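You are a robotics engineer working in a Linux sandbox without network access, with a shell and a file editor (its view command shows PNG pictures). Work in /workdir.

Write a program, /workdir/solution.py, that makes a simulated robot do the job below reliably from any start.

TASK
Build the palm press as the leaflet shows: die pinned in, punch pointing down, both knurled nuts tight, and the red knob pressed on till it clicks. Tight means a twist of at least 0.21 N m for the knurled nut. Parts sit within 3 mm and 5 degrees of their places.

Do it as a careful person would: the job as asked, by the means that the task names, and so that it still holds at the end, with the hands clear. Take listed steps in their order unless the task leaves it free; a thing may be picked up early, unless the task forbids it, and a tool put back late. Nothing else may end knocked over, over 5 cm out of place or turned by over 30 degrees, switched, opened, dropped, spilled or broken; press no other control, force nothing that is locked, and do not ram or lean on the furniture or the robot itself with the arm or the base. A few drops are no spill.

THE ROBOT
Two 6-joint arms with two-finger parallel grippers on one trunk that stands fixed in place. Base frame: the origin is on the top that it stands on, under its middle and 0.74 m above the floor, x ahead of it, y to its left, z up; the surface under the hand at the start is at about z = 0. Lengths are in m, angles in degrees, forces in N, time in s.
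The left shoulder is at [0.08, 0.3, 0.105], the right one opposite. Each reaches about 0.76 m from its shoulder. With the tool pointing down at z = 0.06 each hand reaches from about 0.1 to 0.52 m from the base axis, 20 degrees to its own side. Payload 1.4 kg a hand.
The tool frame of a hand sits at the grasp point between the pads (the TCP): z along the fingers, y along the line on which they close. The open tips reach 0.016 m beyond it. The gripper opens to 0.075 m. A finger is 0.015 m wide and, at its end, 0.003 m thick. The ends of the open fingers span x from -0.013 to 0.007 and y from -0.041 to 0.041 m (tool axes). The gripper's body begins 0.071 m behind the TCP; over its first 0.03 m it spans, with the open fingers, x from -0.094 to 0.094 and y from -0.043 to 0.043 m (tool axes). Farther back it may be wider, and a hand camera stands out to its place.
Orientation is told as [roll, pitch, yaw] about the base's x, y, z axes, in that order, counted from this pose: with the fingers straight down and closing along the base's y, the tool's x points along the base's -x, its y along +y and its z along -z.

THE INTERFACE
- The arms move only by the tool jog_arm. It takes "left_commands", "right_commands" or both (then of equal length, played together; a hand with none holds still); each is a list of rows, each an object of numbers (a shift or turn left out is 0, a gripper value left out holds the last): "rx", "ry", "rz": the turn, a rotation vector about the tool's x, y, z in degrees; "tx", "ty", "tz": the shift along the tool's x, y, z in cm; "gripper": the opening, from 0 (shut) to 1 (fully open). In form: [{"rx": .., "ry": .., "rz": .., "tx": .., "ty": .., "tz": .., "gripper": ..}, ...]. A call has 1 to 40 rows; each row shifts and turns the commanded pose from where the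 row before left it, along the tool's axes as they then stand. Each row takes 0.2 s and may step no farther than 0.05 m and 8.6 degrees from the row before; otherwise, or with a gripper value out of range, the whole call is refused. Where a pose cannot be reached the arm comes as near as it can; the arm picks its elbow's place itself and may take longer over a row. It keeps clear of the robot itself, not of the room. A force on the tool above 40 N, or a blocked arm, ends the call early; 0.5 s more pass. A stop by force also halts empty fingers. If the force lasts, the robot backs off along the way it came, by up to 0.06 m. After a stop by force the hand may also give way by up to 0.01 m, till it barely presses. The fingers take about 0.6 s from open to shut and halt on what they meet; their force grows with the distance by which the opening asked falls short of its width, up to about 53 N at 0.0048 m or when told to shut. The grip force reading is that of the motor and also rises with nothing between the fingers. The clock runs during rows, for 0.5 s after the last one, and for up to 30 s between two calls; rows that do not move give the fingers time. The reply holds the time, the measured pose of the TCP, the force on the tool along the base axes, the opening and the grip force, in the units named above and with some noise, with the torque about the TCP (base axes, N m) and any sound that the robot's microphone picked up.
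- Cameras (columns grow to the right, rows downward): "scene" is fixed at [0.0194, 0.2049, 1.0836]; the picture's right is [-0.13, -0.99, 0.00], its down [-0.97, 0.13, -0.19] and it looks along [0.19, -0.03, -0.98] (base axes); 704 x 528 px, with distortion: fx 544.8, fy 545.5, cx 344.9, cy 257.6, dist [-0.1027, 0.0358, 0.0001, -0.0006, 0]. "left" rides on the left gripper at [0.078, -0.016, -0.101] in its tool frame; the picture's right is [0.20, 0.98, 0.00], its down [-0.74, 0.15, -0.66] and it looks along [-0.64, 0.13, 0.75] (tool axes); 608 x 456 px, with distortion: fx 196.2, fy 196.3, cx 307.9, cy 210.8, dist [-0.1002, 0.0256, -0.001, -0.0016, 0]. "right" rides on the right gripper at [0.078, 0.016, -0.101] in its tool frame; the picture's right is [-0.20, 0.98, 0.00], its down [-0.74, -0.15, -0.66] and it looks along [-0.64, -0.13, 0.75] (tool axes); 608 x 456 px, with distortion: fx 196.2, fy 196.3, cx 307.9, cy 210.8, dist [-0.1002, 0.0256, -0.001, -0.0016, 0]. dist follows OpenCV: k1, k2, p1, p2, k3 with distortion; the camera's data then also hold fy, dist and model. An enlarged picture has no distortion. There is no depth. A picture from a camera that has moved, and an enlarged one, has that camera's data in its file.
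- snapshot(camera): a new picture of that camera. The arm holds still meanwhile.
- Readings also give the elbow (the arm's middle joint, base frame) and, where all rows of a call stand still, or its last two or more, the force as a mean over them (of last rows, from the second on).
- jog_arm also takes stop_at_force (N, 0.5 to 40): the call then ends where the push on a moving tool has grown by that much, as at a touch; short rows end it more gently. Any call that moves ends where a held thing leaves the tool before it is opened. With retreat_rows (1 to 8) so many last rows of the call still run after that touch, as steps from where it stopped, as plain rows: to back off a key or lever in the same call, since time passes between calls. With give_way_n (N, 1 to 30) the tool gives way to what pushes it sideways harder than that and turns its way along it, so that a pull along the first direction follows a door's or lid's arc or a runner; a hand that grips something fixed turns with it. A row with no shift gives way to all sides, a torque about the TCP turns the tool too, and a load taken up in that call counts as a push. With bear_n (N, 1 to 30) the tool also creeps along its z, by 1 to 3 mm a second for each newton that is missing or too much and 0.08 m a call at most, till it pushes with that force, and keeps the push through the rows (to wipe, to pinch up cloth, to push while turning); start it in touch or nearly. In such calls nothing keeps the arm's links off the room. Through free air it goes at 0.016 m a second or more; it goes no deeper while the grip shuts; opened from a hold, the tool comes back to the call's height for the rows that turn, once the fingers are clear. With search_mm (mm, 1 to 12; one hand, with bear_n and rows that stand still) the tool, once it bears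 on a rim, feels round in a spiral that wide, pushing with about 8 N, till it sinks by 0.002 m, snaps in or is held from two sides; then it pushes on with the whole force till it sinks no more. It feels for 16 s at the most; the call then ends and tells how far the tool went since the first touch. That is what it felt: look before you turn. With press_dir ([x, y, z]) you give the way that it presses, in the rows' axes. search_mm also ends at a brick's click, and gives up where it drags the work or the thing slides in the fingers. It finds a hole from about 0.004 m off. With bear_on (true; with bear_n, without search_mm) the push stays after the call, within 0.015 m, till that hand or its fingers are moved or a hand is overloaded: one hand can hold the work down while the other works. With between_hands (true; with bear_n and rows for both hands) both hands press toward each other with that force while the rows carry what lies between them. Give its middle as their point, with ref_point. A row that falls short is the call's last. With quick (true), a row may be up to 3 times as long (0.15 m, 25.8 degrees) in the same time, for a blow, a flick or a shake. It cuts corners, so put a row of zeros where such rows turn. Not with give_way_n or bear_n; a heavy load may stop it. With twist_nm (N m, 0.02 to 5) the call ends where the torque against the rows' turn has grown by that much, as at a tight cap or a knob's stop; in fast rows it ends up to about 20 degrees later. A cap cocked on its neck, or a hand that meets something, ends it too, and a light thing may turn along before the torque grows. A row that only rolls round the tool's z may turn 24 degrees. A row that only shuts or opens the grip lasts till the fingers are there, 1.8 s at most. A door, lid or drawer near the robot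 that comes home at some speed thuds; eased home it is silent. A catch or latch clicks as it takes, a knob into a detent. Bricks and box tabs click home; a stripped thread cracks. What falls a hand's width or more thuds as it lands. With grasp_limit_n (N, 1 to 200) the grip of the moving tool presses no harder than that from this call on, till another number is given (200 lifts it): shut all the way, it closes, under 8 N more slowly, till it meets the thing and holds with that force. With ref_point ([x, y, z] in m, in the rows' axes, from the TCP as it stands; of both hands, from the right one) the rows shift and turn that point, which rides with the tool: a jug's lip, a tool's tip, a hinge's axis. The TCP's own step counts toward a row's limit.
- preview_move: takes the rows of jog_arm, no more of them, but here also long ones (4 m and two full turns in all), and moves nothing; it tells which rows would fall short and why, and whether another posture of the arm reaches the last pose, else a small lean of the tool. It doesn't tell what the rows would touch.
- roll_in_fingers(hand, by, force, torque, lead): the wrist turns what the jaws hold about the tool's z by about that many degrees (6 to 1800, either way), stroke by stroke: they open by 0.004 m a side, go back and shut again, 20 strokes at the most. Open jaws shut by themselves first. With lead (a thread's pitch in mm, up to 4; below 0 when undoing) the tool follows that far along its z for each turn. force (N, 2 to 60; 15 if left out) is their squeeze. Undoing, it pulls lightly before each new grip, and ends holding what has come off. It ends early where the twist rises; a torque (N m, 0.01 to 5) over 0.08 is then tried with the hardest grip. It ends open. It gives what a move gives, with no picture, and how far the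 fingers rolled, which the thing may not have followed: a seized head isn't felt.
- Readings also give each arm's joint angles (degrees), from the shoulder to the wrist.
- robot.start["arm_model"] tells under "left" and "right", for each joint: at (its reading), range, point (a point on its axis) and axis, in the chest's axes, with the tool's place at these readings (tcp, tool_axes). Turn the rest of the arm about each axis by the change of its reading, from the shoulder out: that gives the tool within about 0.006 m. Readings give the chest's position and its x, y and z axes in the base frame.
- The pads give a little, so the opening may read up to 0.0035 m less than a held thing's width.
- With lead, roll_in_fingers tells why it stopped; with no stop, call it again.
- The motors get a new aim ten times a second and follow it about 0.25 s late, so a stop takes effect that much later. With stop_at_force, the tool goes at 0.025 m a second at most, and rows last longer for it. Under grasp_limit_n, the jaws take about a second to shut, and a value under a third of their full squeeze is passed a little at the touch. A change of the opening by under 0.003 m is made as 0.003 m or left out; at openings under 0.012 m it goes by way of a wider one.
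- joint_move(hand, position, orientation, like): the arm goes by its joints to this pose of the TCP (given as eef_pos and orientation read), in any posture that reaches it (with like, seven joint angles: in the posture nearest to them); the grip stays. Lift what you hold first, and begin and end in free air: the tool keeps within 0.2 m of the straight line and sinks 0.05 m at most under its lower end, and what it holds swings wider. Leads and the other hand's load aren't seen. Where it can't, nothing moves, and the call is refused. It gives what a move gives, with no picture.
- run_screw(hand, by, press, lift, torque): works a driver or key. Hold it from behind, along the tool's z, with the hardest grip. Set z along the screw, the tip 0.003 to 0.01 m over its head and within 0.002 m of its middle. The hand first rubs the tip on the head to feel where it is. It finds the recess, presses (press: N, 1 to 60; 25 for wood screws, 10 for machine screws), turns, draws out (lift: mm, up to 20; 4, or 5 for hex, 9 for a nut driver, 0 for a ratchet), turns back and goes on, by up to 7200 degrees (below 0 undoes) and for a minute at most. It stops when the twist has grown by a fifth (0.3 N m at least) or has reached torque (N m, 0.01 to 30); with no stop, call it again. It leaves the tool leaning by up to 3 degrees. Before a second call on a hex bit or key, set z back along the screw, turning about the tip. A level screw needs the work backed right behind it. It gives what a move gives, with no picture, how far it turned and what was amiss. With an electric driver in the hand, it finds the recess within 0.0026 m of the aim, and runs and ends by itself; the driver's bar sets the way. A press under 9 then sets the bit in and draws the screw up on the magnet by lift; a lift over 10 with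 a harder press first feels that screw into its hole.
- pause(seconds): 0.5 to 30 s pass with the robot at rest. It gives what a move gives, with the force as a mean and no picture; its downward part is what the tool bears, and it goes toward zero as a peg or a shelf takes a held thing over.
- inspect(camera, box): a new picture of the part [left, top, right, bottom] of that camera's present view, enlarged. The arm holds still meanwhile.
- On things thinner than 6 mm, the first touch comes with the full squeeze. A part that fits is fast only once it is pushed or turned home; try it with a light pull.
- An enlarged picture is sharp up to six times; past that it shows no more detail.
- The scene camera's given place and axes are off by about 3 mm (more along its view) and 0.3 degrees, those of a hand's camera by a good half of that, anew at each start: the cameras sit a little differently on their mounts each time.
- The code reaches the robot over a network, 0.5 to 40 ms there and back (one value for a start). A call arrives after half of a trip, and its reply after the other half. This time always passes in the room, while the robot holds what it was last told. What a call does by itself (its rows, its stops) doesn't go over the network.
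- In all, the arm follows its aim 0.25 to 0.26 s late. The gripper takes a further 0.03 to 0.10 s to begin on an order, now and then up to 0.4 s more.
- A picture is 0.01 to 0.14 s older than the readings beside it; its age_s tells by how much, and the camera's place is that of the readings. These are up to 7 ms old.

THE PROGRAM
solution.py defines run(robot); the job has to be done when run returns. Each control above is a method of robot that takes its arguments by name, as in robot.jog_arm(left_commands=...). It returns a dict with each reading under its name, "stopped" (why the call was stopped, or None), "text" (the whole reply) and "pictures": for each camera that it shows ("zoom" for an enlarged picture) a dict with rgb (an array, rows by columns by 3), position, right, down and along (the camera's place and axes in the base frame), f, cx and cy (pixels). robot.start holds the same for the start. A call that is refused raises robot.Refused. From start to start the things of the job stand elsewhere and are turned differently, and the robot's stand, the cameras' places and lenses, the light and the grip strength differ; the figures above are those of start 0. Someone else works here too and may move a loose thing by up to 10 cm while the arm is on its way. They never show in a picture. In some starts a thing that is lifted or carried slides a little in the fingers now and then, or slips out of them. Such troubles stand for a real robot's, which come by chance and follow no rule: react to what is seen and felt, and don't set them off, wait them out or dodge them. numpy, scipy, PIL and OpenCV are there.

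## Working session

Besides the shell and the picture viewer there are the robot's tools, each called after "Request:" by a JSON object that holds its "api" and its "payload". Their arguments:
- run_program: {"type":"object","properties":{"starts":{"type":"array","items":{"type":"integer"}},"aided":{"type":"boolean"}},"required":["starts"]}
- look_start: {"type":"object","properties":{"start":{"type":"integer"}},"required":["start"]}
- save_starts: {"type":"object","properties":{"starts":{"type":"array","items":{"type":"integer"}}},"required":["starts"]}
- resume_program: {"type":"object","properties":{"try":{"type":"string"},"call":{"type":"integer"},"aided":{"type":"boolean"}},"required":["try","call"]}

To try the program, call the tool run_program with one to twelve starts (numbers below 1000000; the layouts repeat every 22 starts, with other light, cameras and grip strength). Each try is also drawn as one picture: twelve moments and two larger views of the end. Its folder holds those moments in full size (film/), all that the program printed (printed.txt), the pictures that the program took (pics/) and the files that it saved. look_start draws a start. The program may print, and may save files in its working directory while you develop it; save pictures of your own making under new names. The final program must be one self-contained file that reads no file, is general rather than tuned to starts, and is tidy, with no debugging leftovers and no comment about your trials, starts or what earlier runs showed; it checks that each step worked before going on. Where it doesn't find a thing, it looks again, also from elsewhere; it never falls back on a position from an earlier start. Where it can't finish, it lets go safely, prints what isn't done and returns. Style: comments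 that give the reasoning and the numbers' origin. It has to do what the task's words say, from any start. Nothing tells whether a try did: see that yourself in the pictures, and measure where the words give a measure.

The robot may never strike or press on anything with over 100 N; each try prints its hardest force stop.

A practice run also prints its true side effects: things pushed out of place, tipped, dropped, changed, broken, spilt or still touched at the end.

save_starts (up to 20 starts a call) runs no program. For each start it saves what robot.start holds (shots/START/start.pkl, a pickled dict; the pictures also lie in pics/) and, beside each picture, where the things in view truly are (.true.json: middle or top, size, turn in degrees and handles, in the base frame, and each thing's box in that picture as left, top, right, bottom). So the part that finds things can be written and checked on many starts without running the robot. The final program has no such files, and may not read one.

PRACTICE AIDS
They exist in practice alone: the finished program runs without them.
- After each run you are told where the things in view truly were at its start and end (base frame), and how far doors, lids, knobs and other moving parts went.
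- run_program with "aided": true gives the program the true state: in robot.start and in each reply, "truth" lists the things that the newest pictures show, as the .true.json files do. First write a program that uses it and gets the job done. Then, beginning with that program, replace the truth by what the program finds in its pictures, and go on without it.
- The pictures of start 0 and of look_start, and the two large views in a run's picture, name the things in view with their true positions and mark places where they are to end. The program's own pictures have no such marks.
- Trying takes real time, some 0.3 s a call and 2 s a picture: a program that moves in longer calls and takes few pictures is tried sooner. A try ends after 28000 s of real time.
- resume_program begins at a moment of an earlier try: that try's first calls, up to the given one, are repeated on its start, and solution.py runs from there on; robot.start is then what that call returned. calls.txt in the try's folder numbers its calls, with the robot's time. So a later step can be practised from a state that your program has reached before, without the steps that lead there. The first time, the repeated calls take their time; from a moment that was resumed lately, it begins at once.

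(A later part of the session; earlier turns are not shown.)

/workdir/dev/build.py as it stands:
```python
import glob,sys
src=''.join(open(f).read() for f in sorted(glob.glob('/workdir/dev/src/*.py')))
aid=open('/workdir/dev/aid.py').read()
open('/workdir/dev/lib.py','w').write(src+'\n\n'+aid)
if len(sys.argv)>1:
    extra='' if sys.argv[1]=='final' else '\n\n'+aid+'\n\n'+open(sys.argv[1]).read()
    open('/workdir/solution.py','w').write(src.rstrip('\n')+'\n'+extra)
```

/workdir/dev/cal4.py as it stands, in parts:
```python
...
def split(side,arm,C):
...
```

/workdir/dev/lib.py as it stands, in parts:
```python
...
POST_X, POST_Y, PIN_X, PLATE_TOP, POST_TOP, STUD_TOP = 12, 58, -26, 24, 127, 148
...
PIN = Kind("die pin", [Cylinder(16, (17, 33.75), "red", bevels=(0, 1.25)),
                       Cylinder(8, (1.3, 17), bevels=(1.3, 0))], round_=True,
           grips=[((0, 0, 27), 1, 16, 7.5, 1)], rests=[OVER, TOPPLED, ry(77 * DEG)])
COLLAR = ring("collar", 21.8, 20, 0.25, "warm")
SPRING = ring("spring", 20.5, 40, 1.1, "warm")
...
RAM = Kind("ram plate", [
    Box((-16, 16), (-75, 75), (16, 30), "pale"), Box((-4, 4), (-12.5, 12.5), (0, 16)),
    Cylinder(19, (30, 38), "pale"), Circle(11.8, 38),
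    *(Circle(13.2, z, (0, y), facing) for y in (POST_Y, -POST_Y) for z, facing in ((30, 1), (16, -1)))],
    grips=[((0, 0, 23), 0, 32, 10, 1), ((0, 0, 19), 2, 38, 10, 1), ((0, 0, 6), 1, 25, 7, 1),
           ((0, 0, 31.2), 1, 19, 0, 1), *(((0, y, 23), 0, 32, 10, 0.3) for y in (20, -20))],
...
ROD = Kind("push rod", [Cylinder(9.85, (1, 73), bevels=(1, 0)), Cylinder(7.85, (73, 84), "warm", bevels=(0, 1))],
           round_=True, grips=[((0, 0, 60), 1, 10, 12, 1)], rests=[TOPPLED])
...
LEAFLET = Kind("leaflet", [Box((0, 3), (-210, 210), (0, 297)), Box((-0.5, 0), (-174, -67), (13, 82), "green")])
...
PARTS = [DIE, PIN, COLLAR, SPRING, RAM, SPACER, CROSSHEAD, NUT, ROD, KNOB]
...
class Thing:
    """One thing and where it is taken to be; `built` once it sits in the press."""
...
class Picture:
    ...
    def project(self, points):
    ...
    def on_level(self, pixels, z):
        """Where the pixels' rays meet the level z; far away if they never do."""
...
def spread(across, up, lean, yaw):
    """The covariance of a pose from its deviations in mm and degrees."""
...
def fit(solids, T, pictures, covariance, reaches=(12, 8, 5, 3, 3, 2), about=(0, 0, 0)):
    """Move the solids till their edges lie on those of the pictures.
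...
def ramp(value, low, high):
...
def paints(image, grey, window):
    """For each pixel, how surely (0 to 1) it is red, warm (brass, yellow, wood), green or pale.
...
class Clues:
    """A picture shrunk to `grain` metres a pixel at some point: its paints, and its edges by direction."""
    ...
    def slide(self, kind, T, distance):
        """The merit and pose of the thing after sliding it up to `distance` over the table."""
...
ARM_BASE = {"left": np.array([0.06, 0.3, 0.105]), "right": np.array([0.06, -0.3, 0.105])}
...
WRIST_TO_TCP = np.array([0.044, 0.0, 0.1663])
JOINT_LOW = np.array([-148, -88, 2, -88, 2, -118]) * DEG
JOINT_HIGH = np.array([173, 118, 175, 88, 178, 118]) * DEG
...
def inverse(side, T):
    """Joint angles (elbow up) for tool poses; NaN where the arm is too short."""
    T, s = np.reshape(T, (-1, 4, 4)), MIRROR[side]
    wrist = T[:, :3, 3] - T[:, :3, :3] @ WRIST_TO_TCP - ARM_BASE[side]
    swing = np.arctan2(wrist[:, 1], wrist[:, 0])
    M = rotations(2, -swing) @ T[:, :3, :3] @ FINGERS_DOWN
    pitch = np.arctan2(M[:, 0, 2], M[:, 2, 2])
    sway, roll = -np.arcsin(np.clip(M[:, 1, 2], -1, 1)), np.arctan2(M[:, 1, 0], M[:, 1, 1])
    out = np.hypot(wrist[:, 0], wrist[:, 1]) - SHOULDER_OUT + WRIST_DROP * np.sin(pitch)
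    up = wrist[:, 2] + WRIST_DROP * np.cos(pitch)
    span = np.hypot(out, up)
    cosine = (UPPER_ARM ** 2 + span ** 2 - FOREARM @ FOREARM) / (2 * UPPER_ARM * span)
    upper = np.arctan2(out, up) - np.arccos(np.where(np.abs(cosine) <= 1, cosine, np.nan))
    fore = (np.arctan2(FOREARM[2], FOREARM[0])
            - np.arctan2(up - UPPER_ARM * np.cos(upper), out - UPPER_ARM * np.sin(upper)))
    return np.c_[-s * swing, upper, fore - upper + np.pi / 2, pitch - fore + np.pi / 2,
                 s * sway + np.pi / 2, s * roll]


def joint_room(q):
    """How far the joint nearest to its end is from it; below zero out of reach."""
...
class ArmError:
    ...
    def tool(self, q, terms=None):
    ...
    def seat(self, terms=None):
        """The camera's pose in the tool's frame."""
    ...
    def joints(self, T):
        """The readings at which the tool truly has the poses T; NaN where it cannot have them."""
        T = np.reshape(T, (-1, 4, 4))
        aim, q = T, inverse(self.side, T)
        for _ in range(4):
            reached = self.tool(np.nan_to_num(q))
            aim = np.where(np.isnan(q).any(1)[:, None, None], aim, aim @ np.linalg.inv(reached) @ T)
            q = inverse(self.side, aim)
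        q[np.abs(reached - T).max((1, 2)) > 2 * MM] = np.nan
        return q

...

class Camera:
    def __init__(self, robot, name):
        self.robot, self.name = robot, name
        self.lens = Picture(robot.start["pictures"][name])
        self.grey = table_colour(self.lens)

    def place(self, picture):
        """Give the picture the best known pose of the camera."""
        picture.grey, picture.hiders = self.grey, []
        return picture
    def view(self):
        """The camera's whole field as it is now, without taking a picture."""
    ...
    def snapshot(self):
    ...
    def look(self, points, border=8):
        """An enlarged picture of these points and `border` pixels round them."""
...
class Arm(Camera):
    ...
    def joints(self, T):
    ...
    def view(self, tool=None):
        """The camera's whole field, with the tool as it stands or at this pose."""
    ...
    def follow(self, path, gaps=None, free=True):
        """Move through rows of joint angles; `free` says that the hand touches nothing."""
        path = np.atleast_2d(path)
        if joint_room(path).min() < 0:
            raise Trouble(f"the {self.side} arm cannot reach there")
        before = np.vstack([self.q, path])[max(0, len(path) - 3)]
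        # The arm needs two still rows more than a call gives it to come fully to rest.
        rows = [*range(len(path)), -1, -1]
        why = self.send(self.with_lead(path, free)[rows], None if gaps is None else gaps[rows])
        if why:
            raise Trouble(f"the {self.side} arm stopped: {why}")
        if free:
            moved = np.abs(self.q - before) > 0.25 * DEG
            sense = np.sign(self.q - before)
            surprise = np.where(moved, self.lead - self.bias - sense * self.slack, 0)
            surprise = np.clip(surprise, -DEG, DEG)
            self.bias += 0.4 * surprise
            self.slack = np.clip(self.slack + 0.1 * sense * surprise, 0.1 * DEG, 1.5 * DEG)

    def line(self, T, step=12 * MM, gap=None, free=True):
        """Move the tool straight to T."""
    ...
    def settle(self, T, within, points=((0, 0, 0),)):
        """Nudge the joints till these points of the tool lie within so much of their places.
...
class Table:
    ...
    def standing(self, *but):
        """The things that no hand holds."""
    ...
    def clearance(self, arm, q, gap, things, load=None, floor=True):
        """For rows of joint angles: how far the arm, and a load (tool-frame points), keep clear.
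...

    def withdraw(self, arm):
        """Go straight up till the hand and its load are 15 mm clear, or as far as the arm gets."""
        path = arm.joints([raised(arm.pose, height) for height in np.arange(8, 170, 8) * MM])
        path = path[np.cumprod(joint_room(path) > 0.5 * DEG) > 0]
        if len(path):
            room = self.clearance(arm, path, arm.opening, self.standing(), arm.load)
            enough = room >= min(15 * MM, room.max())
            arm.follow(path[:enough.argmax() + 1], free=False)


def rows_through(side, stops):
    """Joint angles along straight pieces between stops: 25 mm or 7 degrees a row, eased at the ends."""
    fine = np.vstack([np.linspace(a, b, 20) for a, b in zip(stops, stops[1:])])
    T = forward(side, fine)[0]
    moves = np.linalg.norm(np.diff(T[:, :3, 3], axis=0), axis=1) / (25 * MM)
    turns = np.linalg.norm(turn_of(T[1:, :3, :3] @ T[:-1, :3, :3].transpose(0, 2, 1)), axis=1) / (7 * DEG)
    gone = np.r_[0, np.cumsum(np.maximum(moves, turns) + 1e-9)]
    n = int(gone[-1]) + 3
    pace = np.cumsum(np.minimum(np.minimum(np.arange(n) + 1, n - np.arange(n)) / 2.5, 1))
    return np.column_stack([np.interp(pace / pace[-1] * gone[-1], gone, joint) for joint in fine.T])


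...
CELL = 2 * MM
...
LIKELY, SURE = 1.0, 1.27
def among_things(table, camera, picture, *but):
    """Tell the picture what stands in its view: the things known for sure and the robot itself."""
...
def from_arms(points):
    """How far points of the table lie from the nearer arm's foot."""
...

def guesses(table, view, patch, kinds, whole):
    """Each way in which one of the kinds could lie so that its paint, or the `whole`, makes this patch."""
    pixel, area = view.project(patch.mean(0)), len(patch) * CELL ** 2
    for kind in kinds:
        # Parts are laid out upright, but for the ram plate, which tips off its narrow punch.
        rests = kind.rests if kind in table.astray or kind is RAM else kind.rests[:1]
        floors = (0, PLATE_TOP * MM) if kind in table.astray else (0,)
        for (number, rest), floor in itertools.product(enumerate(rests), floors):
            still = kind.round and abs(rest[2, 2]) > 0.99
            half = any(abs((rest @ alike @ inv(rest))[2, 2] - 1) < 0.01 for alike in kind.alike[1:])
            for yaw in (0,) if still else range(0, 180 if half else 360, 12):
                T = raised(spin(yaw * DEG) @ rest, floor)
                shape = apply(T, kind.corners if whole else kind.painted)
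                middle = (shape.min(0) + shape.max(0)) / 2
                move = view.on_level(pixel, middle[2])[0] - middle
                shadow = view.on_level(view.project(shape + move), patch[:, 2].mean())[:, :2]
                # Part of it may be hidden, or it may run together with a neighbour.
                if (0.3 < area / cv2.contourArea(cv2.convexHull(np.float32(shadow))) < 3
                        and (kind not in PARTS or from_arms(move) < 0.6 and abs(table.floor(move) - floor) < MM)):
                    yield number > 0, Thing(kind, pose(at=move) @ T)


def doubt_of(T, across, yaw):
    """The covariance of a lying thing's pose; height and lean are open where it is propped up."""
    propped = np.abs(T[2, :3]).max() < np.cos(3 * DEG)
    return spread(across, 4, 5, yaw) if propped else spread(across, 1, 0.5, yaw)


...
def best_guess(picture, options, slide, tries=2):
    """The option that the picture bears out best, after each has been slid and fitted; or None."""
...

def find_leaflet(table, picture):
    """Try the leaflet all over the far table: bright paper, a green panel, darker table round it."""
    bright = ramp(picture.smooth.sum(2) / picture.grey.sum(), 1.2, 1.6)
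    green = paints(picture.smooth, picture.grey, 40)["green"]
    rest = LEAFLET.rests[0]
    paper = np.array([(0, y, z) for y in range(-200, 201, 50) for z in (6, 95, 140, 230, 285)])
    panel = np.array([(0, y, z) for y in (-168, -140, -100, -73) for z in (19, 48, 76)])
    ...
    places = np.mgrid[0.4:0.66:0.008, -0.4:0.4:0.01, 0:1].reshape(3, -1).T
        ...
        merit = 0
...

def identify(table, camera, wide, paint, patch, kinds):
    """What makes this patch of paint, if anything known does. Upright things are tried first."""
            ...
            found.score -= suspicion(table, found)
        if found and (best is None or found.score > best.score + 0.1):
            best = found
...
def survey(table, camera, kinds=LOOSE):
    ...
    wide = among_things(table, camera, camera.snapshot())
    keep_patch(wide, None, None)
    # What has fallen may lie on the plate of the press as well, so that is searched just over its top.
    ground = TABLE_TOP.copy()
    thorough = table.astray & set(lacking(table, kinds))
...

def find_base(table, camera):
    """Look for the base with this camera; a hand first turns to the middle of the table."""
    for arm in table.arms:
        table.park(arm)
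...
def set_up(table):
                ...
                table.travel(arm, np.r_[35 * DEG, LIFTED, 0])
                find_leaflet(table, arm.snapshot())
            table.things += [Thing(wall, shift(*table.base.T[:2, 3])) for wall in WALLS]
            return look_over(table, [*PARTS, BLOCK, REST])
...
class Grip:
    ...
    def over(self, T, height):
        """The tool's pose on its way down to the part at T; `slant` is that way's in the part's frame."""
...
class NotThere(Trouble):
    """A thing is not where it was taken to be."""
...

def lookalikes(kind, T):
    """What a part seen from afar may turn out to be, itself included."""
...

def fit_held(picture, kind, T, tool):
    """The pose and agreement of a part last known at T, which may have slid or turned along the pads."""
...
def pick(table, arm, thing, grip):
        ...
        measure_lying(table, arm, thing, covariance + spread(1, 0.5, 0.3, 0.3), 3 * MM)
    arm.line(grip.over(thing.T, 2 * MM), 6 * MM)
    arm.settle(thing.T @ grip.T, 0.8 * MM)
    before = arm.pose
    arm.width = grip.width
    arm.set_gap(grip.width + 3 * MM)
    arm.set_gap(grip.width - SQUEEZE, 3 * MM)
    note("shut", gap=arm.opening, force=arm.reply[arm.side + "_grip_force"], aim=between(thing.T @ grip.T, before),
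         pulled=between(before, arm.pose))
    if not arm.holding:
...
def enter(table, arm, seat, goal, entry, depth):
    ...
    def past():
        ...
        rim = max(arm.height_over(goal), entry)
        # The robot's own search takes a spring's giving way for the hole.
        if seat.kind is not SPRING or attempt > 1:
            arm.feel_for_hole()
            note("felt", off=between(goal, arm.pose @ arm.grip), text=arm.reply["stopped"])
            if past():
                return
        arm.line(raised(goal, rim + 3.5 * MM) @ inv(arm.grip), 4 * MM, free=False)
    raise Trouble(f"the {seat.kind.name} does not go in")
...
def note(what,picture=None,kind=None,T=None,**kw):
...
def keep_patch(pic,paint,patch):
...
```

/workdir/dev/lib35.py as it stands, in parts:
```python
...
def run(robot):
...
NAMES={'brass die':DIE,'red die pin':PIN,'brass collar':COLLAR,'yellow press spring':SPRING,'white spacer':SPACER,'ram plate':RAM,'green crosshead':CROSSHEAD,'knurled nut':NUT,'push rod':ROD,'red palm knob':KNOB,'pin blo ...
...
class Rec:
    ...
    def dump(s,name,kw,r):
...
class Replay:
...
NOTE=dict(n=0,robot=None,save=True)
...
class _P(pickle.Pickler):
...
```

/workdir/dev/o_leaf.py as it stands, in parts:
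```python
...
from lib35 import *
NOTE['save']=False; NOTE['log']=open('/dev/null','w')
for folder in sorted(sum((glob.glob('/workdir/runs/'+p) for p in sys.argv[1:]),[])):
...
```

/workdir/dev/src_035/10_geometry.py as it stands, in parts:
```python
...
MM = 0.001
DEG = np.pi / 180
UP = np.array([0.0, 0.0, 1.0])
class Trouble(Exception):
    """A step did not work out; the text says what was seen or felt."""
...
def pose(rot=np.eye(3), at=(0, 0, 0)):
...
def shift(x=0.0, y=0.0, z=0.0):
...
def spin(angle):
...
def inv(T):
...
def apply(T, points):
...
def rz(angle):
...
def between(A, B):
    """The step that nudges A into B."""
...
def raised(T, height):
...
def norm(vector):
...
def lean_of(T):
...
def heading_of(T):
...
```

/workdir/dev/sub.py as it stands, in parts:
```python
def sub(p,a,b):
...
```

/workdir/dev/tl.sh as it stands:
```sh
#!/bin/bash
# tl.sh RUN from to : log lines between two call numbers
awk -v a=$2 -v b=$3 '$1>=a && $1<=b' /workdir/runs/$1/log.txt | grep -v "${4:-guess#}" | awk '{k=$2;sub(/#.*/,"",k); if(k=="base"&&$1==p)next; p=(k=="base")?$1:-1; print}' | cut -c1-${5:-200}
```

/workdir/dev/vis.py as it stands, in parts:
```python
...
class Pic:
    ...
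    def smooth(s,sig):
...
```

```bash
cd /workdir/dev; cat sub.py; cat > e10.py <<'EOF'
from sub import *
# A: no NaN from a straight elbow
sub('40','JOINT_LOW = np.array([-148, -88, 2, -88, 2, -118]) * DEG','JOINT_LOW = np.array([-148, -88, 24, -88, 2, -118]) * DEG      # the elbow is straight at 14 degrees')
sub('40','"""Joint angles (elbow up) for tool poses; NaN where the arm is too short."""','"""Joint angles (elbow up) for tool poses; the arm is stretched out where it is too short."""')
sub('40','np.arccos(np.where(np.abs(cosine) <= 1, cosine, np.nan))','np.arccos(np.clip(cosine, -1, 1))')
sub('40','''            reached = self.tool(np.nan_to_num(q))
            aim = np.where(np.isnan(q).any(1)[:, None, None], aim, aim @ np.linalg.inv(reached) @ T)
''','''            reached = self.tool(q)
            aim = aim @ np.linalg.inv(reached) @ T
''')
# B: slanted withdrawal
between('50','    def withdraw(self, arm):','def rows_through','''    def withdraw(self, arm):
        """Go up till the hand and its load are 15 mm clear, or as far as the arm gets.

        The way is straight up; where the robot bars that, it slants away from the nearer arm's foot.
        """
        away = min((arm.pose[:3, 3] - foot for foot in ARM_BASE.values()), key=norm) * [1, 1, 0]
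        for slant in (0, 0.4, 1):
            way = UP + slant * away / norm(away)
            path = arm.joints([pose(at=height * way) @ arm.pose for height in np.arange(8, 170, 8) * MM])
            path = path[np.cumprod(joint_room(path) > 0.5 * DEG) > 0]
            if not len(path):
                return
            room = self.clearance(arm, path, arm.opening, self.standing(), arm.load)
            enough = room >= min(15 * MM, room.max())
            with contextlib.suppress(Barred):
                return arm.follow(path[:enough.argmax() + 1], free=False)
        raise Trouble(f"the {arm.side} hand does not get clear")


''')
sub('45','''        if why:
            raise Trouble(f"the {self.side} arm stopped: {why}")''','''        if why:
            raise (Barred if why == "out of reach" else Trouble)(f"the {self.side} arm stopped: {why}")''')
sub('45','''class Camera:
''','''class Barred(Trouble):
    """The robot keeps the hand short of its aim, to stay clear of itself."""


class Camera:
''')
sub('70','''    arm.line(grip.over(thing.T, 2 * MM), 6 * MM)
    arm.settle(thing.T @ grip.T, 0.8 * MM)
''','''    try:
        arm.line(grip.over(thing.T, 2 * MM), 6 * MM)
        arm.settle(thing.T @ grip.T, 0.8 * MM)
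    except Barred:
        # Next to an arm's foot the last millimetres may be barred; the pads are wide enough for 3.
        if norm(between(thing.T @ grip.T, arm.pose)[:3]) > 3 * MM:
            raise
''')
# C
sub('70','''        # The robot's own search takes a spring's giving way for the hole.
        if seat.kind is not SPRING or attempt > 1:''','''        # The robot's own search is a last resort where it misleads: it takes a spring's giving way
        # for the hole, and it tips the pin and the rod in the fingers while nothing guides them.
        if attempt > 1 or not (seat.kind is SPRING or seat.kind in (PIN, ROD) and entry == seat.entries[0]):''')
sub('70','''            if past():
                return
        arm.line(raised(goal, rim + 3.5 * MM)''','''            if norm(between(goal, arm.pose @ arm.grip)[:2]) > 10 * MM:
                raise Trouble(f"the {seat.kind.name} has slid off")
            if past():
                return
        arm.line(raised(goal, rim + 3.5 * MM)''')
# D: leaflet
between('55','def find_leaflet','def identify','''def find_leaflet(table, pictures):
    """Try the leaflet all over the far table: bright paper, a dark green panel, darker table round it.

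    Its upper half is left out, since the wall behind is as bright.
    """
    rest = LEAFLET.rests[0]
    paper = np.array([(0, y, z) for y in range(-200, 201, 50) for z in (6, 95, 140)])
    panel = np.array([(0, y, z) for y in (-168, -140, -100, -73) for z in (19, 48, 76)])
    around = np.array([(0, y, -14) for y in range(-200, 201, 50)] + [(0, y, z) for y in (222, -222) for z in (10, 30)])
    places, yaws = np.mgrid[0.4:0.66:0.008, -0.4:0.4:0.01, 0:1].reshape(3, -1).T, np.arange(-30, 31, 3) * DEG
    merit = np.zeros((len(yaws), len(places)))
    for picture in pictures:
        bright = ramp(picture.smooth.sum(2) / picture.grey.sum(), 1.1, 1.5)
        green = paints(picture.smooth, picture.grey, 40)["green"]
        for (k, yaw), (points, image) in itertools.product(
                enumerate(yaws), ((paper, bright), (panel, (green + 1 - bright) / 2), (around, 1 - bright))):
            pixels = np.float32(picture.project(apply(spin(yaw) @ rest, points * MM) + places[:, None]))
            merit[k] += cv2.remap(image, pixels, None, cv2.INTER_LINEAR, borderValue=0.3).mean(1) / 3 / len(pictures)
    # Plain table under a plain wall reaches two thirds.
    if merit.max() > 0.74:
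        k, n = np.unravel_index(merit.argmax(), merit.shape)
        T = fit(LEAFLET.solids, pose(rz(yaws[k]), places[n]) @ rest, pictures, spread(6, 0.5, 0.5, 2),
                (6, 4, 3, 2), LEAFLET.middle)[0]
        note("leaflet", pictures[1], LEAFLET, T, merit=merit.max(), at=apply(T, LEAFLET.middle))
        table.things.append(Thing(LEAFLET, T))


''')
sub('60','''            find_base(table, camera)
            for arm in table.arms:''','''            find_base(table, camera)
            pictures = []
            for arm in table.arms:''')
sub('60','''                find_leaflet(table, arm.snapshot())
''','''                pictures.append(arm.snapshot())
            find_leaflet(table, pictures)
''')
sub('55','''    keep_patch(wide, None, None)
''','''    keep_patch(wide, None, None)
    kinds = [kind for kind in kinds if sum(thing.built for thing in table.best(kind)) < kind.count]
''')
sub('55','''        if found and (best is None or found.score > best.score + 0.1):''','''        if found and (best is None or found.score > best.score + 0.1 * (found.kind not in table.astray)):''')
between('55','def guesses','def doubt_of','''def ways_to_lie(kind, rest):
    """This rest at each heading, 12 degrees apart, that looks different."""
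    still = kind.round and abs(rest[2, 2]) > 0.99
    half = any(abs((rest @ alike @ inv(rest))[2, 2] - 1) < 0.01 for alike in kind.alike[1:])
    return [spin(yaw * DEG) @ rest for yaw in ((0,) if still else range(0, 180 if half else 360, 12))]


def guesses(table, view, patch, kinds, whole):
    """Each way in which one of the kinds could lie so that its paint, or the `whole`, makes this patch."""
    pixel, area = view.project(patch.mean(0)), len(patch) * CELL ** 2
    for kind in kinds:
        # Parts are laid out upright, but for the ram plate, which tips off its narrow punch.
        rests = kind.rests if kind in table.astray or kind is RAM else kind.rests[:1]
        floors = (0, PLATE_TOP * MM) if kind in table.astray else (0,)
        for (number, rest), floor in itertools.product(enumerate(rests), floors):
            for T in ways_to_lie(kind, raised(rest, floor)):
                shape = apply(T, kind.corners if whole else kind.painted)
                middle = (shape.min(0) + shape.max(0)) / 2
                move = view.on_level(pixel, middle[2])[0] - middle
                shadow = view.on_level(view.project(shape + move), patch[:, 2].mean())[:, :2]
                # Part of it may be hidden, or it may run together with a neighbour.
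                if (0.3 < area / cv2.contourArea(cv2.convexHull(np.float32(shadow))) < 3
                        and (kind not in PARTS or from_arms(move) < 0.6 and abs(table.floor(move) - floor) < MM)):
                    yield number > 0, Thing(kind, pose(at=move) @ T)


''')
between('70','def lookalikes','def fit_held','''def lookalikes(table, kind, T):
    """What a part seen from afar may turn out to be."""
    middle = apply(T, kind.middle)
    there = shift(*middle[:2], table.floor(middle))
    if kind in (COLLAR, SPRING) and abs(T[2, 2]) > 0.9:
        # From straight above the two look alike; a view from close by shows their heights.
        return [Thing(twin, there) for twin in (COLLAR, SPRING)]
    if kind is RAM and lean_of(T) > 5 * DEG:
        # The plate shows from afar, but hardly on which side its dark punch is.
        return [Thing(RAM, there @ spin(heading_of(T) + yaw) @ rest) for rest in RAM.rests for yaw in (0, np.pi)]
    if kind in table.astray:
        return [Thing(kind, there @ way) for rest in kind.rests for way in ways_to_lie(kind, rest)]
    return []


def measure_lying(table, arm, thing, covariance, slide):
    """Measure a part from the hand that is about to take it; returns the new covariance."""
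    kind = thing.kind
    picture = among_things(table, arm, arm.look(thing.corners, 6 + slide / MM), thing)
    merit, T = Clues(picture, thing.middle, kind.radius / 25).slide(kind, thing.T, slide)
    T, agreement, covariance = max(
        (fit(kind.solids, start, [picture], covariance, (10, 7, 5, 3, 3, 2), kind.middle) for start in (T, thing.T)),
        key=lambda result: result[1])
    note("lying", picture, kind, T, merit=merit, ag=agreement, moved=between(thing.T, T), at=apply(T, kind.middle))
    if slide > 10 * MM and (others := lookalikes(table, kind, T)):
        best = best_guess(picture, [Thing(kind, T), *others], 10 * MM, 13)
        if best and best.score > LIKELY and (best.kind is not kind or all(
                (best.T @ alike)[:3, 2] @ T[:3, 2] < 0.98 for alike in kind.alike)):
            thing.kind, thing.T, thing.score = best.kind, best.T, best.score
            raise Trouble(f"from close by it is a {best.kind.name} that leans {lean_of(best.T) / DEG:.0f} degrees")
    if merit + agreement < 0.85:
        raise NotThere(f"the {kind.name} is not where it was seen", thing)
    thing.T = T
    return covariance


''')
EOF
python3 e10.py; python3 build.py; grep -n "def shift" -A3 src/10_geometry.py; grep -h "nut is tight" ../runs/03[035]*/printed.txt | sed 's/.*bore//' | sort -k5 -n | awk '{printf "%s/%s ", $1,$5}'; for r in 124 123 114; do echo == $r; grep -E "TROUBLE|=====" ../runs/035_start$r/log.txt | grep -B2 -A1 TROUBLE | cut -c1-175; done
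```

```text
def sub(p,a,b):
    p='/workdir/dev/'+p if p.endswith('.py') else __import__('glob').glob('/workdir/dev/src/%s*.py'%p)[0]
    s=open(p).read();assert s.count(a)==1,(p,s.count(a),a);open(p,'w').write(s.replace(a,b))
def between(p,a,b,new):
    "replace from the start of a up to (not including) b; b=None: to the end"
    p='/workdir/dev/'+p if p.endswith('.py') else __import__('glob').glob('/workdir/dev/src/%s*.py'%p)[0]
    s=open(p).read();assert s.count(a)==1,(p,s.count(a),a);i=s.index(a);j=len(s) if b is None else s.index(b,i+1);open(p,'w').write(s[:i]+new+s[j:])
30:def shift(x=0.0, y=0.0, z=0.0):
31-    return pose(at=(x, y, z))
32-
33-
0.56/5.7 0.48/5.9 0.52/5.9 0.55/5.9 0.59/5.9 0.48/6.0 0.50/6.0 0.51/6.0 0.53/6.0 0.53/6.0 0.54/6.0 0.58/6.0 0.70/6.0 0.71/6.0 0.74/6.0 0.50/6.1 0.50/6.1 0.51/6.1 0.52/6.1 0.53/6.1 0.53/6.1 0.54/6.1 0.54/6.1 0.55/6.1 0.55/6.1 0.56/6.1 0.59/6.1 0.64/6.1 0.68/6.1 0.40/6.2 0.50/6.2 0.53/6.2 0.54/6.2 0.56/6.2 0.57/6.2 0.61/6.2 0.61/6.2 0.62/6.2 0.50/6.3 0.51/6.3 0.51/6.3 0.53/6.3 0.54/6.3 0.55/6.3 0.57/6.3 0.59/6.3 0.59/6.3 0.46/6.4 0.50/6.4 0.58/6.4 0.60/6.4 0.64/6.4 0.65/6.4 0.73/6.4 0.64/6.5 0.59/6.7 0.49/6.8 0.54/6.9 == 124
186 =====plan die pin merit=0.00 at=[ 115.14 -237.54   17.38] lean=0 how=None release=0.00
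186 =====relay die pin merit=111.22 at=[ 115.14 -237.54   17.38] lean=0 how=('left', 0, 47, -150, 47, -120, 0) release=0.00
192 TROUBLE  why=the left arm stopped: out of reach
196 =====plan die pin merit=0.00 at=[ 114.71 -238.61   19.94] lean=0 how=None release=0.00
196 TROUBLE  why=no grip brings the die pin to its place
213 =====plan die pin merit=0.00 at=[ 114.22 -237.69   17.41] lean=0 how=None release=0.00
213 TROUBLE  why=no grip brings the die pin to its place
228 =====plan die pin merit=0.00 at=[ 115.3  -237.93   17.59] lean=0 how=None release=0.00
228 =====relay die pin merit=11.71 at=[ 115.3  -237.93   17.59] lean=0 how=('left', 0, 47, -150, 47, -120, 0) release=0.00
235 TROUBLE  why=the left arm stopped: out of reach
239 =====plan die pin merit=0.00 at=[ 113.62 -238.66   19.89] lean=0 how=None release=0.00
239 TROUBLE  why=no grip brings the die pin to its place
246 =====plan die pin merit=0.00 at=[ 115.79 -238.05   17.54] lean=0 how=None release=0.00
--
459 =====plan spring merit=763.55 at=[314.07 221.24  20.34] lean=0 how=('left', 0, 20, 0, 20, -61, 0) release=17.4mm
520 =====plan ram plate merit=0.00 at=[366.82 298.4   17.12] lean=122 how=None release=0.00
520 TROUBLE  why=no grip brings the ram plate to its place
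534 =====plan ram plate merit=35.14 at=[357.65 298.36  16.01] lean=90 how=('left', 3, 47, 3, -43, 179, 0) release=0.00
534 =====relay ram plate merit=731.34 at=[357.65 298.36  16.01] lean=90 how=('left', 1, 20, 93, 20, 33, 90) release=0.00
566 =====plan ram plate merit=423.46 at=[319.45 399.21  15.73] lean=89 how=('left', 3, -37, 123, 52, -1, 0) release=0.00
568 TROUBLE  why=from close by it is a ram plate that leans 91 degrees
572 =====plan ram plate merit=0.00 at=[315.32 405.21  16.55] lean=91 how=None release=0.00
572 =====relay ram plate merit=797.00 at=[315.32 405.21  16.55] lean=91 how=('left', 1, 20, 33, 20, -27, 90) release=0.00
579 TROUBLE  why=the left hand is held 7 mm off its aim
583 =====plan ram plate merit=0.00 at=[316.21 407.51  16.35] lean=94 how=None release=0.00
583 =====relay ram plate merit=766.53 at=[316.21 407.51  16.35] lean=94 how=('left', 2, 10, 123, 6, -27, 90) release=0.00
585 TROUBLE  why=from close by it is a ram plate that leans 61 degrees
589 =====plan ram plate merit=65.90 at=[321.1  394.68  12.28] lean=61 how=('left', 3, -20, 122, 41, -1, 0) release=0.00
--
1052 =====plan push rod merit=825.28 at=[ 236.85 -212.23   48.6 ] lean=0 how=('left', 0, 30, -71, 30, -46, 0) release=0.00
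1125 =====plan knob merit=820.41 at=[ 321.21 -141.26   15.23] lean=0 how=('left', 0, 30, -45, 30, -46, 0) release=0.00
1127 TROUBLE  why=the knob is not where it was seen
1137 =====plan knob merit=809.84 at=[ 380.25 -116.77   14.89] lean=0 how=('left', 0, 30, -15, 30, -46, 0) release=0.00
== 123
437 =====plan ram plate merit=0.00 at=[422.48 110.54  17.87] lean=136 how=None release=0.00
437 =====relay ram plate merit=931.44 at=[422.48 110.54  17.87] lean=136 how=('left', 2, 30, -23, -17, 39, 90) release=0.00
442 TROUBLE  why=the ram plate is not where it was seen
462 =====plan ram plate merit=0.00 at=[397.68 119.74  15.11] lean=90 how=None release=0.00
462 =====relay ram plate merit=710.09 at=[397.68 119.74  15.11] lean=90 how=('left', 1, 20, -108, 20, 12, 90) release=0.00
496 =====plan ram plate merit=412.43 at=[332.44 301.06  15.44] lean=90 how=('left', 3, 40, -78, -50, -180, 0) release=0.00
499 TROUBLE  why=the ram plate is not where it was seen
512 =====plan ram plate merit=567.39 at=[245.43 340.4   15.44] lean=56 how=('left', 3, 10, -80, -46, -180, 0) release=0.00
514 TROUBLE  why=from close by it is a ram plate that leans 90 degrees
518 =====plan ram plate merit=0.00 at=[254.06 329.21  17.4 ] lean=90 how=None release=0.00
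--
972 =====plan push rod merit=911.89 at=[ 210.12 -250.96   48.51] lean=0 how=('right', 0, 20, -12, 20, 60, 0) release=0.00
1029 =====plan knob merit=269.10 at=[ -29.28 -186.15   15.47] lean=0 how=('left', 0, 30, -165, 30, -60, 0) release=0.00
1032 TROUBLE  why=the left arm stopped: out of reach
1032 =====plan knob merit=212.23 at=[ -29.28 -186.15   15.47] lean=0 how=('right', 0, 20, 180, 20, 60, 0) release=0.00
== 114
583 =====plan knurled nut merit=679.86 at=[ 375.47 -172.18    8.82] lean=0 how=('right', 0, 20, 45, 20, 60, 0) release=0.00
704 =====plan knurled nut merit=0.00 at=[ 141.77 -287.56    8.83] lean=0 how=None release=0.00
704 TROUBLE  why=no grip brings the knurled nut to its place
716 =====plan knurled nut merit=0.00 at=[ 142.08 -288.04    8.84] lean=0 how=None release=0.00
716 =====relay knurled nut merit=127.73 at=[ 142.08 -288.04    8.84] lean=0 how=('right', 0, -10, -45, -10, -45, 0) release=0.00
718 TROUBLE  why=the right arm stopped: out of reach
722 =====plan knurled nut merit=0.00 at=[ 142.08 -288.04    8.84] lean=0 how=None release=0.00
```

```bash
cd /workdir/dev; ./tl.sh 035_start124 534 640 'base#|lower' 200 | cut -c1-200; cat o_tr.py
```

```text
534 guess#244 push rod n=1 best=[(0.52, 'push rod')] at=[570.06 398.09  42.5 ]
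534 lookout  side=left q=[-14.   8.  68.  84.  90.  46.] gain=24 of=24 lack=[]
534 =====plan ram plate merit=35.14 at=[357.65 298.36  16.01] lean=90 how=('left', 3, 47, 3, -43, 179, 0) release=0.00
534 =====relay ram plate merit=731.34 at=[357.65 298.36  16.01] lean=90 how=('left', 1, 20, 93, 20, 33, 90) release=0.00
536 lying#245 ram plate merit=0.79 ag=0.78 moved=[ 1.   -1.17  0.02  0.57 -0.34  0.12] at=[358.66 297.15  15.91]
536 guess#246 ram plate n=13 best=[(1.57, 'ram plate'), (1.57, 'ram plate'), (1.24, 'ram plate')] at=[358.66 297.15  15.91]
538 lying#247 ram plate merit=0.75 ag=0.83 moved=[ 0.27 -0.18  0.12  0.11  0.05 -0.03] at=[358.92 296.98  16.05]
544 shut  gap=37.6mm force=53.20 aim=[-0.18  0.08  0.18  0.02 -0.01  0.01] pulled=[ 0.38 -0.12  1.5  -0.    0.    0.  ]
545 held#248 ram plate ag=0.82 moved=[-0.05  0.61  0.61  0.02 -0.19 -0.08] grip=[-0.24  0.02  9.21]
550 lower  aim=6.3mm off=[-0.48  0.22  0.63 -0.13  0.11  0.06] force=[0.3, -0.4, 1.3] push=5.0mm
551 lower  aim=3.9mm off=[-0.94 -1.04 -0.76 -0.05  0.16  0.1 ] force=[-0.9, 0.5, 0.0] push=4.2mm
552 lower  aim=0.1mm off=[ 0.49  0.2   1.08  0.1  -0.45  0.13] force=[-0.9, 0.0, 1.3] push=5.3mm
553 lower  aim=-1.8mm off=[ 1.27 -0.13  2.41  0.1  -0.45  0.03] force=[-2.7, -1.2, 1.6] push=7.7mm
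559 guess#249 die pin n=1 best=[(0.73, 'die pin')] at=[557.68 167.79  17.5 ]
560 guess#250 ram plate n=17 best=[(0.82, 'ram plate'), (0.74, 'spacer'), (0.68, 'ram plate')] at=[525.02 208.04  19.  ]
560 guess#251 ram plate n=135 best=[(1.05, 'ram plate'), (1.02, 'ram plate')] at=[534.77 205.86  16.  ]
561 guess#252 ram plate n=17 best=[(0.88, 'ram plate'), (0.64, 'spacer'), (0.48, 'ram plate')] at=[320.16 404.45  19.  ]
561 guess#253 ram plate n=135 best=[(1.6, 'ram plate'), (1.52, 'ram plate')] at=[321.04 410.78  16.  ]
562 guess#254 ram plate n=9 best=[(0.76, 'ram plate'), (0.74, 'ram plate'), (0.73, 'spacer')] at=[514.19 205.87  19.  ]
562 guess#255 ram plate n=75 best=[(1.01, 'ram plate'), (0.98, 'ram plate')] at=[528.79 200.63  16.  ]
563 guess#256 knurled nut n=3 best=[(0.43, 'knurled nut'), (0.25, 'spacer')] at=[492.81 127.56  19.  ]
563 guess#257 ram plate n=30 best=[(0.53, 'ram plate')] at=[507.16 118.44  16.  ]
564 guess#258 spacer n=2 best=[(0.46, 'spacer')] at=[492.92 -19.17  14.  ]
565 guess#259 wooden rest n=61 best=[(0.63, 'wooden rest'), (0.63, 'wooden rest'), (0.57, 'pin block')] at=[400.83 231.88   9.85]
566 guess#260 push rod n=1 best=[(0.67, 'push rod')] at=[182.81 -30.46  42.5 ]
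566 lookout  side=left q=[ 15. -24. 104.  84.  90.   3.] gain=51 of=52 lack=[]
566 =====plan ram plate merit=423.46 at=[319.45 399.21  15.73] lean=89 how=('left', 3, -37, 123, 52, -1, 0) release=0.00
568 lying#261 ram plate merit=0.76 ag=0.76 moved=[ 1.66  0.6   2.2  -0.56 -0.23  0.46] at=[320.98 399.73  17.73]
568 guess#262 ram plate n=13 best=[(1.43, 'ram plate'), (1.37, 'ram plate'), (1.31, 'ram plate')] at=[320.98 399.73  17.73]
568 TROUBLE  why=from close by it is a ram plate that leans 91 degrees
572 =====plan ram plate merit=0.00 at=[315.32 405.21  16.55] lean=91 how=None release=0.00
572 =====relay ram plate merit=797.00 at=[315.32 405.21  16.55] lean=91 how=('left', 1, 20, 33, 20, -27, 90) release=0.00
574 lying#263 ram plate merit=0.75 ag=0.75 moved=[ 1.34  2.06  0.58  2.23  1.   -0.4 ] at=[316.54 407.22  16.32]
574 guess#264 ram plate n=13 best=[(1.54, 'ram plate'), (1.46, 'ram plate'), (1.41, 'ram plate')] at=[316.54 407.22  16.32]
576 lying#265 ram plate merit=0.70 ag=0.76 moved=[-0.34  0.26  0.28  0.59  0.53  0.08] at=[316.21 407.51  16.35]
579 TROUBLE  why=the left hand is held 7 mm off its aim
583 =====plan ram plate merit=0.00 at=[316.21 407.51  16.35] lean=94 how=None release=0.00
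583 =====relay ram plate merit=766.53 at=[316.21 407.51  16.35] lean=94 how=('left', 2, 10, 123, 6, -27, 90) release=0.00
585 lying#266 ram plate merit=0.59 ag=0.44 moved=[  7.52 -11.14   3.76   5.92   3.54  -0.36] at=[323.48 396.55  17.84]
585 guess#267 ram plate n=13 best=[(1.72, 'ram plate'), (1.66, 'ram plate'), (1.55, 'ram plate')] at=[323.48 396.55  17.84]
585 TROUBLE  why=from close by it is a ram plate that leans 61 degrees
589 =====plan ram plate merit=65.90 at=[321.1  394.68  12.28] lean=61 how=('left', 3, -20, 122, 41, -1, 0) release=0.00
589 =====relay ram plate merit=772.71 at=[321.1  394.68  12.28] lean=61 how=('left', 3, 20, -58, -41, 122, 0) release=0.00
591 lying#268 ram plate merit=0.69 ag=0.95 moved=[1.29 2.38 2.46 7.09 4.63 0.07] at=[323.22 395.75  17.07]
591 guess#269 ram plate n=13 best=[(1.66, 'ram plate'), (1.66, 'ram plate'), (1.47, 'ram plate')] at=[323.22 395.75  17.07]
593 lying#270 ram plate merit=0.73 ag=0.86 moved=[ 0.64 -0.57 -0.38 -0.28 -0.22 -0.18] at=[323.86 395.26  16.6 ]
597 shut  gap=19.3mm force=52.90 aim=[-0.51 -0.09 -0.22 -0.14  0.17 -0.04] pulled=[ 0.32 -0.19 -1.58  0.01 -0.22  0.13]
598 held#271 ram plate ag=0.91 moved=[ 0.26 -0.41  0.38 -0.71 -0.47  0.12] grip=[-15.45  -0.03  23.43]
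603 lower  aim=7.2mm off=[-0.06  0.14  0.31 -0.22  0.1   0.08] force=[1.0, 1.3, -1.0] push=2.3mm
604 lower  aim=4.5mm off=[-0.31 -1.29 -0.81 -0.   -0.04 -0.23] force=[-0.5, 1.4, -0.2] push=4.4mm
605 lower  aim=0.7mm off=[-0.41 -1.19  2.9  -0.   -0.04 -0.23] force=[-0.6, -0.7, 0.9] push=7.4mm
608 =====plan ram plate merit=418.20 at=[319.58 398.82  19.  ] lean=0 how=('left', 0, 40, 32, 40, -91, 0) release=0.00
610 lying#272 ram plate merit=0.55 ag=0.82 moved=[ 0.72 -0.04  1.64  0.4  -0.39 -0.18] at=[320.17 398.64  20.64]
612 lying#273 ram plate merit=0.55 ag=0.82 moved=[ 0.    0.   -0.16 -0.03  0.08  0.04] at=[320.2  398.65  20.47]
616 shut  gap=31.7mm force=52.20 aim=[-0.52 -0.07 -0.59 -0.    0.14 -0.05] pulled=[ 0.79 -0.61 -0.57 -0.3  -0.27  0.18]
617 held#274 ram plate ag=0.67 moved=[ 0.2   0.49  0.37  1.17  0.45 -0.07] grip=[ 1.22 -0.1  11.04]
618 seating  merit=536.30 release=0.00
620 held#275 ram plate ag=0.61 moved=[ 0.06  0.06 -0.07  0.06 -0.05  0.03] grip=[ 1.29 -0.05 11.07]
623 base#276 press base ag=0.66 moved=[0.1  0.11 0.61 0.41 0.01 0.35]
625 lower  aim=68.0mm off=[-0.38 -1.45  1.37 -0.07  0.15 -0.35] force=[3.8, -1.3, 0.4] push=-0.6mm
626 held#279 ram plate ag=0.65 moved=[ 0.04  0.02 -0.01  0.01 -0.06  0.  ] grip=[ 1.31 -0.04 11.06]
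628 base#280 press base ag=0.81 moved=[ 0.26  0.09 -0.86 -0.1   0.06 -0.11]
629 start  off=[ 0.17 -0.06  0.04 -0.07  0.06  0.21]
630 lower  aim=62.5mm off=[-0.01 -0.13  1.03 -0.27 -0.17  0.19] force=[3.1, -2.2, 0.8] push=0.6mm
631 lower  aim=59.6mm off=[ 0.28 -0.14  1.48 -0.17 -0.32 -0.08] force=[-0.4, -0.1, -1.3] push=6.3mm
632 lower  aim=58.0mm off=[-0.08 -0.18  2.33 -0.07 -0.17 -0.  ] force=[-0.1, -0.1, 0.8] push=8.6mm
635 felt  off=[ 3.78 -0.53  4.53 -0.68 -3.6  -0.17] text=None
636 held#282 ram plate ag=0.65 moved=[-0.08  0.25  0.07  0.61  0.37  0.67] grip=[ 1.28  0.   10.98]
639 base#283 press base ag=0.33 moved=[ 0.4   0.24  0.08  0.19  0.08 -0.19]
from lib import *
run,name,a,b=sys.argv[1],sys.argv[2],int(sys.argv[3]),int(sys.argv[4])
near=np.array(eval(sys.argv[5])) if len(sys.argv)>5 else None
last=None
for n,nm,kw,r in load_rec('/workdir/runs/'+run):
    if not a<=n<=b: continue
    side='left' if 'left_commands' in kw or kw.get('hand')=='left' else 'right' if 'right_commands' in kw or kw.get('hand')=='right' else None
    ts=[(t['centre'],t['yaw'],t['tilt']) for t in r.get('truth',[]) if name in t['name'] and (near is None or norm(np.array(t['centre'])[:2]-near)<.12)]
    if side or ts!=last: print(n,nm[:4],*((side[0],len(kw.get(side+'_commands',[])),r[side+'_eef_pos'],r[side+'_orientation'],r[side+'_finger_gap'],r[side+'_contact_force']) if side else ()),ts if ts!=last else '',r['stopped'] or '',*re.findall('heard.*',r['text'])[:1])
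    last=ts
```

```bash
cd /workdir/runs/035_start124/n; python3 /workdir/dev/mont.py /workdir/view/a.png 4 440 245_* 253_* 261_* 262_* 263_* 265_* 267_* 268_*; cd /workdir/dev; python3 o_tr.py 035_start124 ram 534 600 | grep "(\[" | sed 's/\].*\[(/ [(/' | cut -c1-120
```

```text
534 insp [([0.354, 0.303, 0.016], 94.0, 90)] 
544 jog_ l 5 [0.3537, 0.2995, 0.0229 [([0.354, 0.303, 0.016], 93.0, 90)] 
546 jog_ l 10 [0.3564, 0.2998, 0.0661 [([0.358, 0.303, 0.059], 93.0, 90)] 
547 jog_ l 13 [0.3123, 0.4014, 0.0658 [([0.315, 0.403, 0.06], 34.0, 90)] 
548 jog_ l 8 [0.3121, 0.4037, 0.0316 [([0.315, 0.405, 0.026], 33.0, 90)] 
549 jog_ l 3 [0.3106, 0.4019, 0.0303 [([0.313, 0.404, 0.024], 33.0, 90)] 
550 jog_ l 4 [0.3098, 0.4027, 0.0279 [([0.313, 0.404, 0.022], 33.0, 90)] 
551 jog_ l 4 [0.3093, 0.4014, 0.0242 [([0.312, 0.403, 0.018], 34.0, 90)] 
552 jog_ l 4 [0.3106, 0.4026, 0.0221 [([0.314, 0.404, 0.016], 33.0, 90)] 
577 jog_ l 6 [0.3105, 0.4093, 0.0264 [([0.318, 0.4, 0.015], 33.0, 53)] 
597 jog_ l 5 [0.3073, 0.4156, 0.0334 [([0.317, 0.4, 0.015], 33.0, 53)] 
599 jog_ l 10 [0.3092, 0.416, 0.076 [([0.319, 0.401, 0.057], 33.0, 53)] 
600 jog_ l 33 [0.3137, 0.4021, 0.0928 [([0.315, 0.404, 0.066], -147.0, 2)] 
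```

View /workdir/view/a.png

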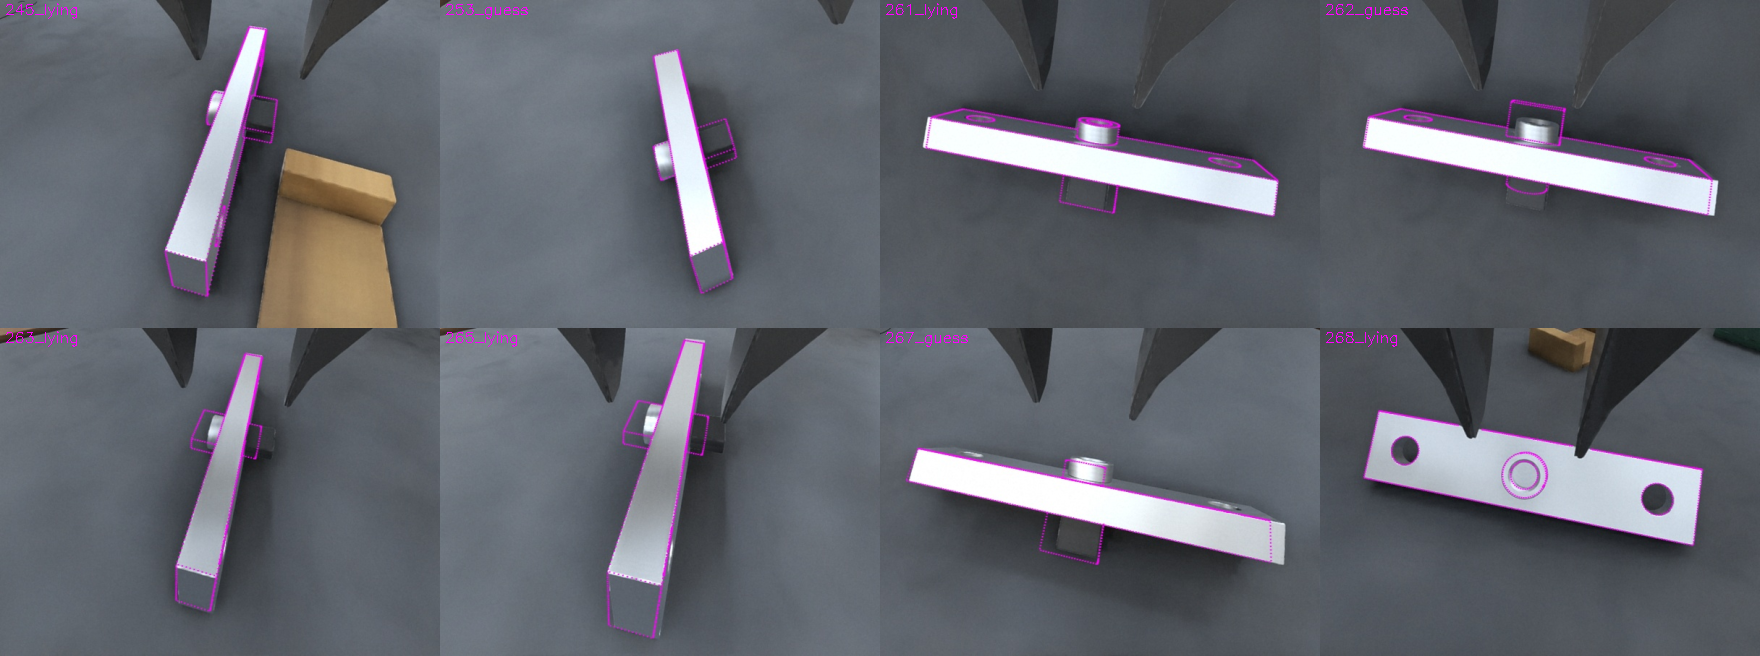

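```bash
cd /workdir/dev; cat > o_ly.py <<'EOF'
import lib35 as L, sys, glob, pickle, copy
from lib35 import *
NOTE['save']=False; NOTE['log']=open('/dev/null','w')
import io,contextlib
onote=L.note
for folder in sorted(sum((glob.glob('/workdir/runs/'+p) for p in sys.argv[1:]),[])):
    R=Replay(folder); NOTE['robot']=R; name=folder.split('/')[-1]
    def note(what,picture=None,kind=None,T=None,**kw):
        if what=='lying' or what=='guess' and kind is RAM and kw['best'][0][0]>1.2:
            p=copy.copy(picture); p.smooth=None
            truth=[t for t in R.log[R.n][3].get('truth',[]) if NAMES.get(t['name']) is kind]
            L._P(open('/workdir/dev/ly/%s_%04d_%s_%s.pkl'%(name,R.n,what,kind.name.replace(' ','')),'wb')).dump((p,kind,T,truth,kw))
    L.note=note; L.save_state=lambda *a:None
    try:
        with contextlib.redirect_stdout(io.StringIO()): L.run(R)
    except Replay.End: pass
    except Exception as e: print('exc',repr(e))
    print(name,R.n,len(R.log),flush=True)
EOF
mkdir -p ly; (OMP_NUM_THREADS=1 python3 o_ly.py '035_start11[0-4]' '035_start124' > /tmp/l1.txt 2>&1 &) ; OMP_NUM_THREADS=1 timeout 570 python3 o_ly.py '035_start11[5-9]' '035_start12[0-3]' 2>&1 | tail -30; cat /tmp/l1.txt
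```

```text
035_start115 1020 1021
035_start118 897 920
035_start119 947 948
035_start120 896 897
035_start121 1033 1034
035_start123 1071 1072
035_start110 837 838
```

```bash
cd /workdir/dev; cat o_plan2.py; cat /tmp/l1.txt; ls ly | wc -l
```

```text
from lib import *
class R: Refused=Exception
def table_for(k):
    r=R();r.start=pickle.load(open('/workdir/shots/%d/start.pkl'%k,'rb'));tb=Table(r);L=layout(k)
    tb.things=[];base=None
    for t in L:
        x=from_truth(t);c=np.array(t['centre'])
        if x.kind is BASE: base=c[:2];continue
        if x.kind is RAM and t['tilt']>3:
            rest=RAM.rests[1 if t['tilt']>50 else 2];x.T=shift(*c[:2])@spin(t['yaw']*DEG+np.pi/2)@rest
        if not any(y.kind is x.kind and norm(y.middle-x.middle)<.01 for y in tb.things): tb.things.append(x)
    for t in L:
        for n,o in (('spool',(.35,.46)),('roll',(.34,-.35)),('rest',(.12,.21))):
            if base is None and n in t['name']: base=np.array(t['centre'][:2])-o
    if base is None: return None
    tb.base=Thing(BASE,shift(*base));tb.things+=[tb.base]+[Thing(w,shift(*base)) for w in WALLS]
    for a in tb.arms: a.q=PARKED.copy()
    return tb
if __name__=='__main__':
  for k in map(int,sys.argv[1:]):
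    tb=table_for(k);s='';t0=time.time()
    if tb is None: print(k,'no base');continue
    for seat in seats_of(tb):
        for n in range(5):
            loose=[t for t in tb.best(seat.kind) if not t.built];c={}
            if not loose: s+=' %s:missing'%seat.kind.name[:5];break
            plan,thing=max(((plan_direct(tb,t,t.T,seat,c),t) for t in loose),key=lambda p:p[0].merit);rel=Plan()
            if plan.merit<.12: rel,other=max(((plan_relay(tb,t,seat,c),t) for t in loose),key=lambda p:p[0].merit)
            if plan.merit>.3*rel.merit:
                if plan.merit<.3 or n or plan.grip.key[0]>1: s+=" %s:%.2f g%d t%d"%(seat.kind.name[:6],plan.merit,plan.grip.key[0],tilt_of(thing.T@plan.grip.T)/DEG)
                thing.T=plan.goal;thing.built=True;break
            if not rel.merit: s+=' %s:NONE'%seat.kind.name+str(thing.middle);break
            g=rel.goal;up=g[2,:3];s+=' [%s %s g%d t%d %.3f]'%(seat.kind.name[:6],rel.arm.side[0],rel.grip.key[0],tilt_of(other.T@rel.grip.T)/DEG,rel.merit)
            x=min([x[1] for x in ways_to_set_down(rel.arm,seat.kind,g,rel.grip)],key=lambda x:norm(x[2,:3]-up));other.T=shift(*apply(g,seat.kind.middle)[:2])@x
    print(k,s,'%.0fs'%(time.time()-t0),flush=True)
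035_start110 837 838
286
```

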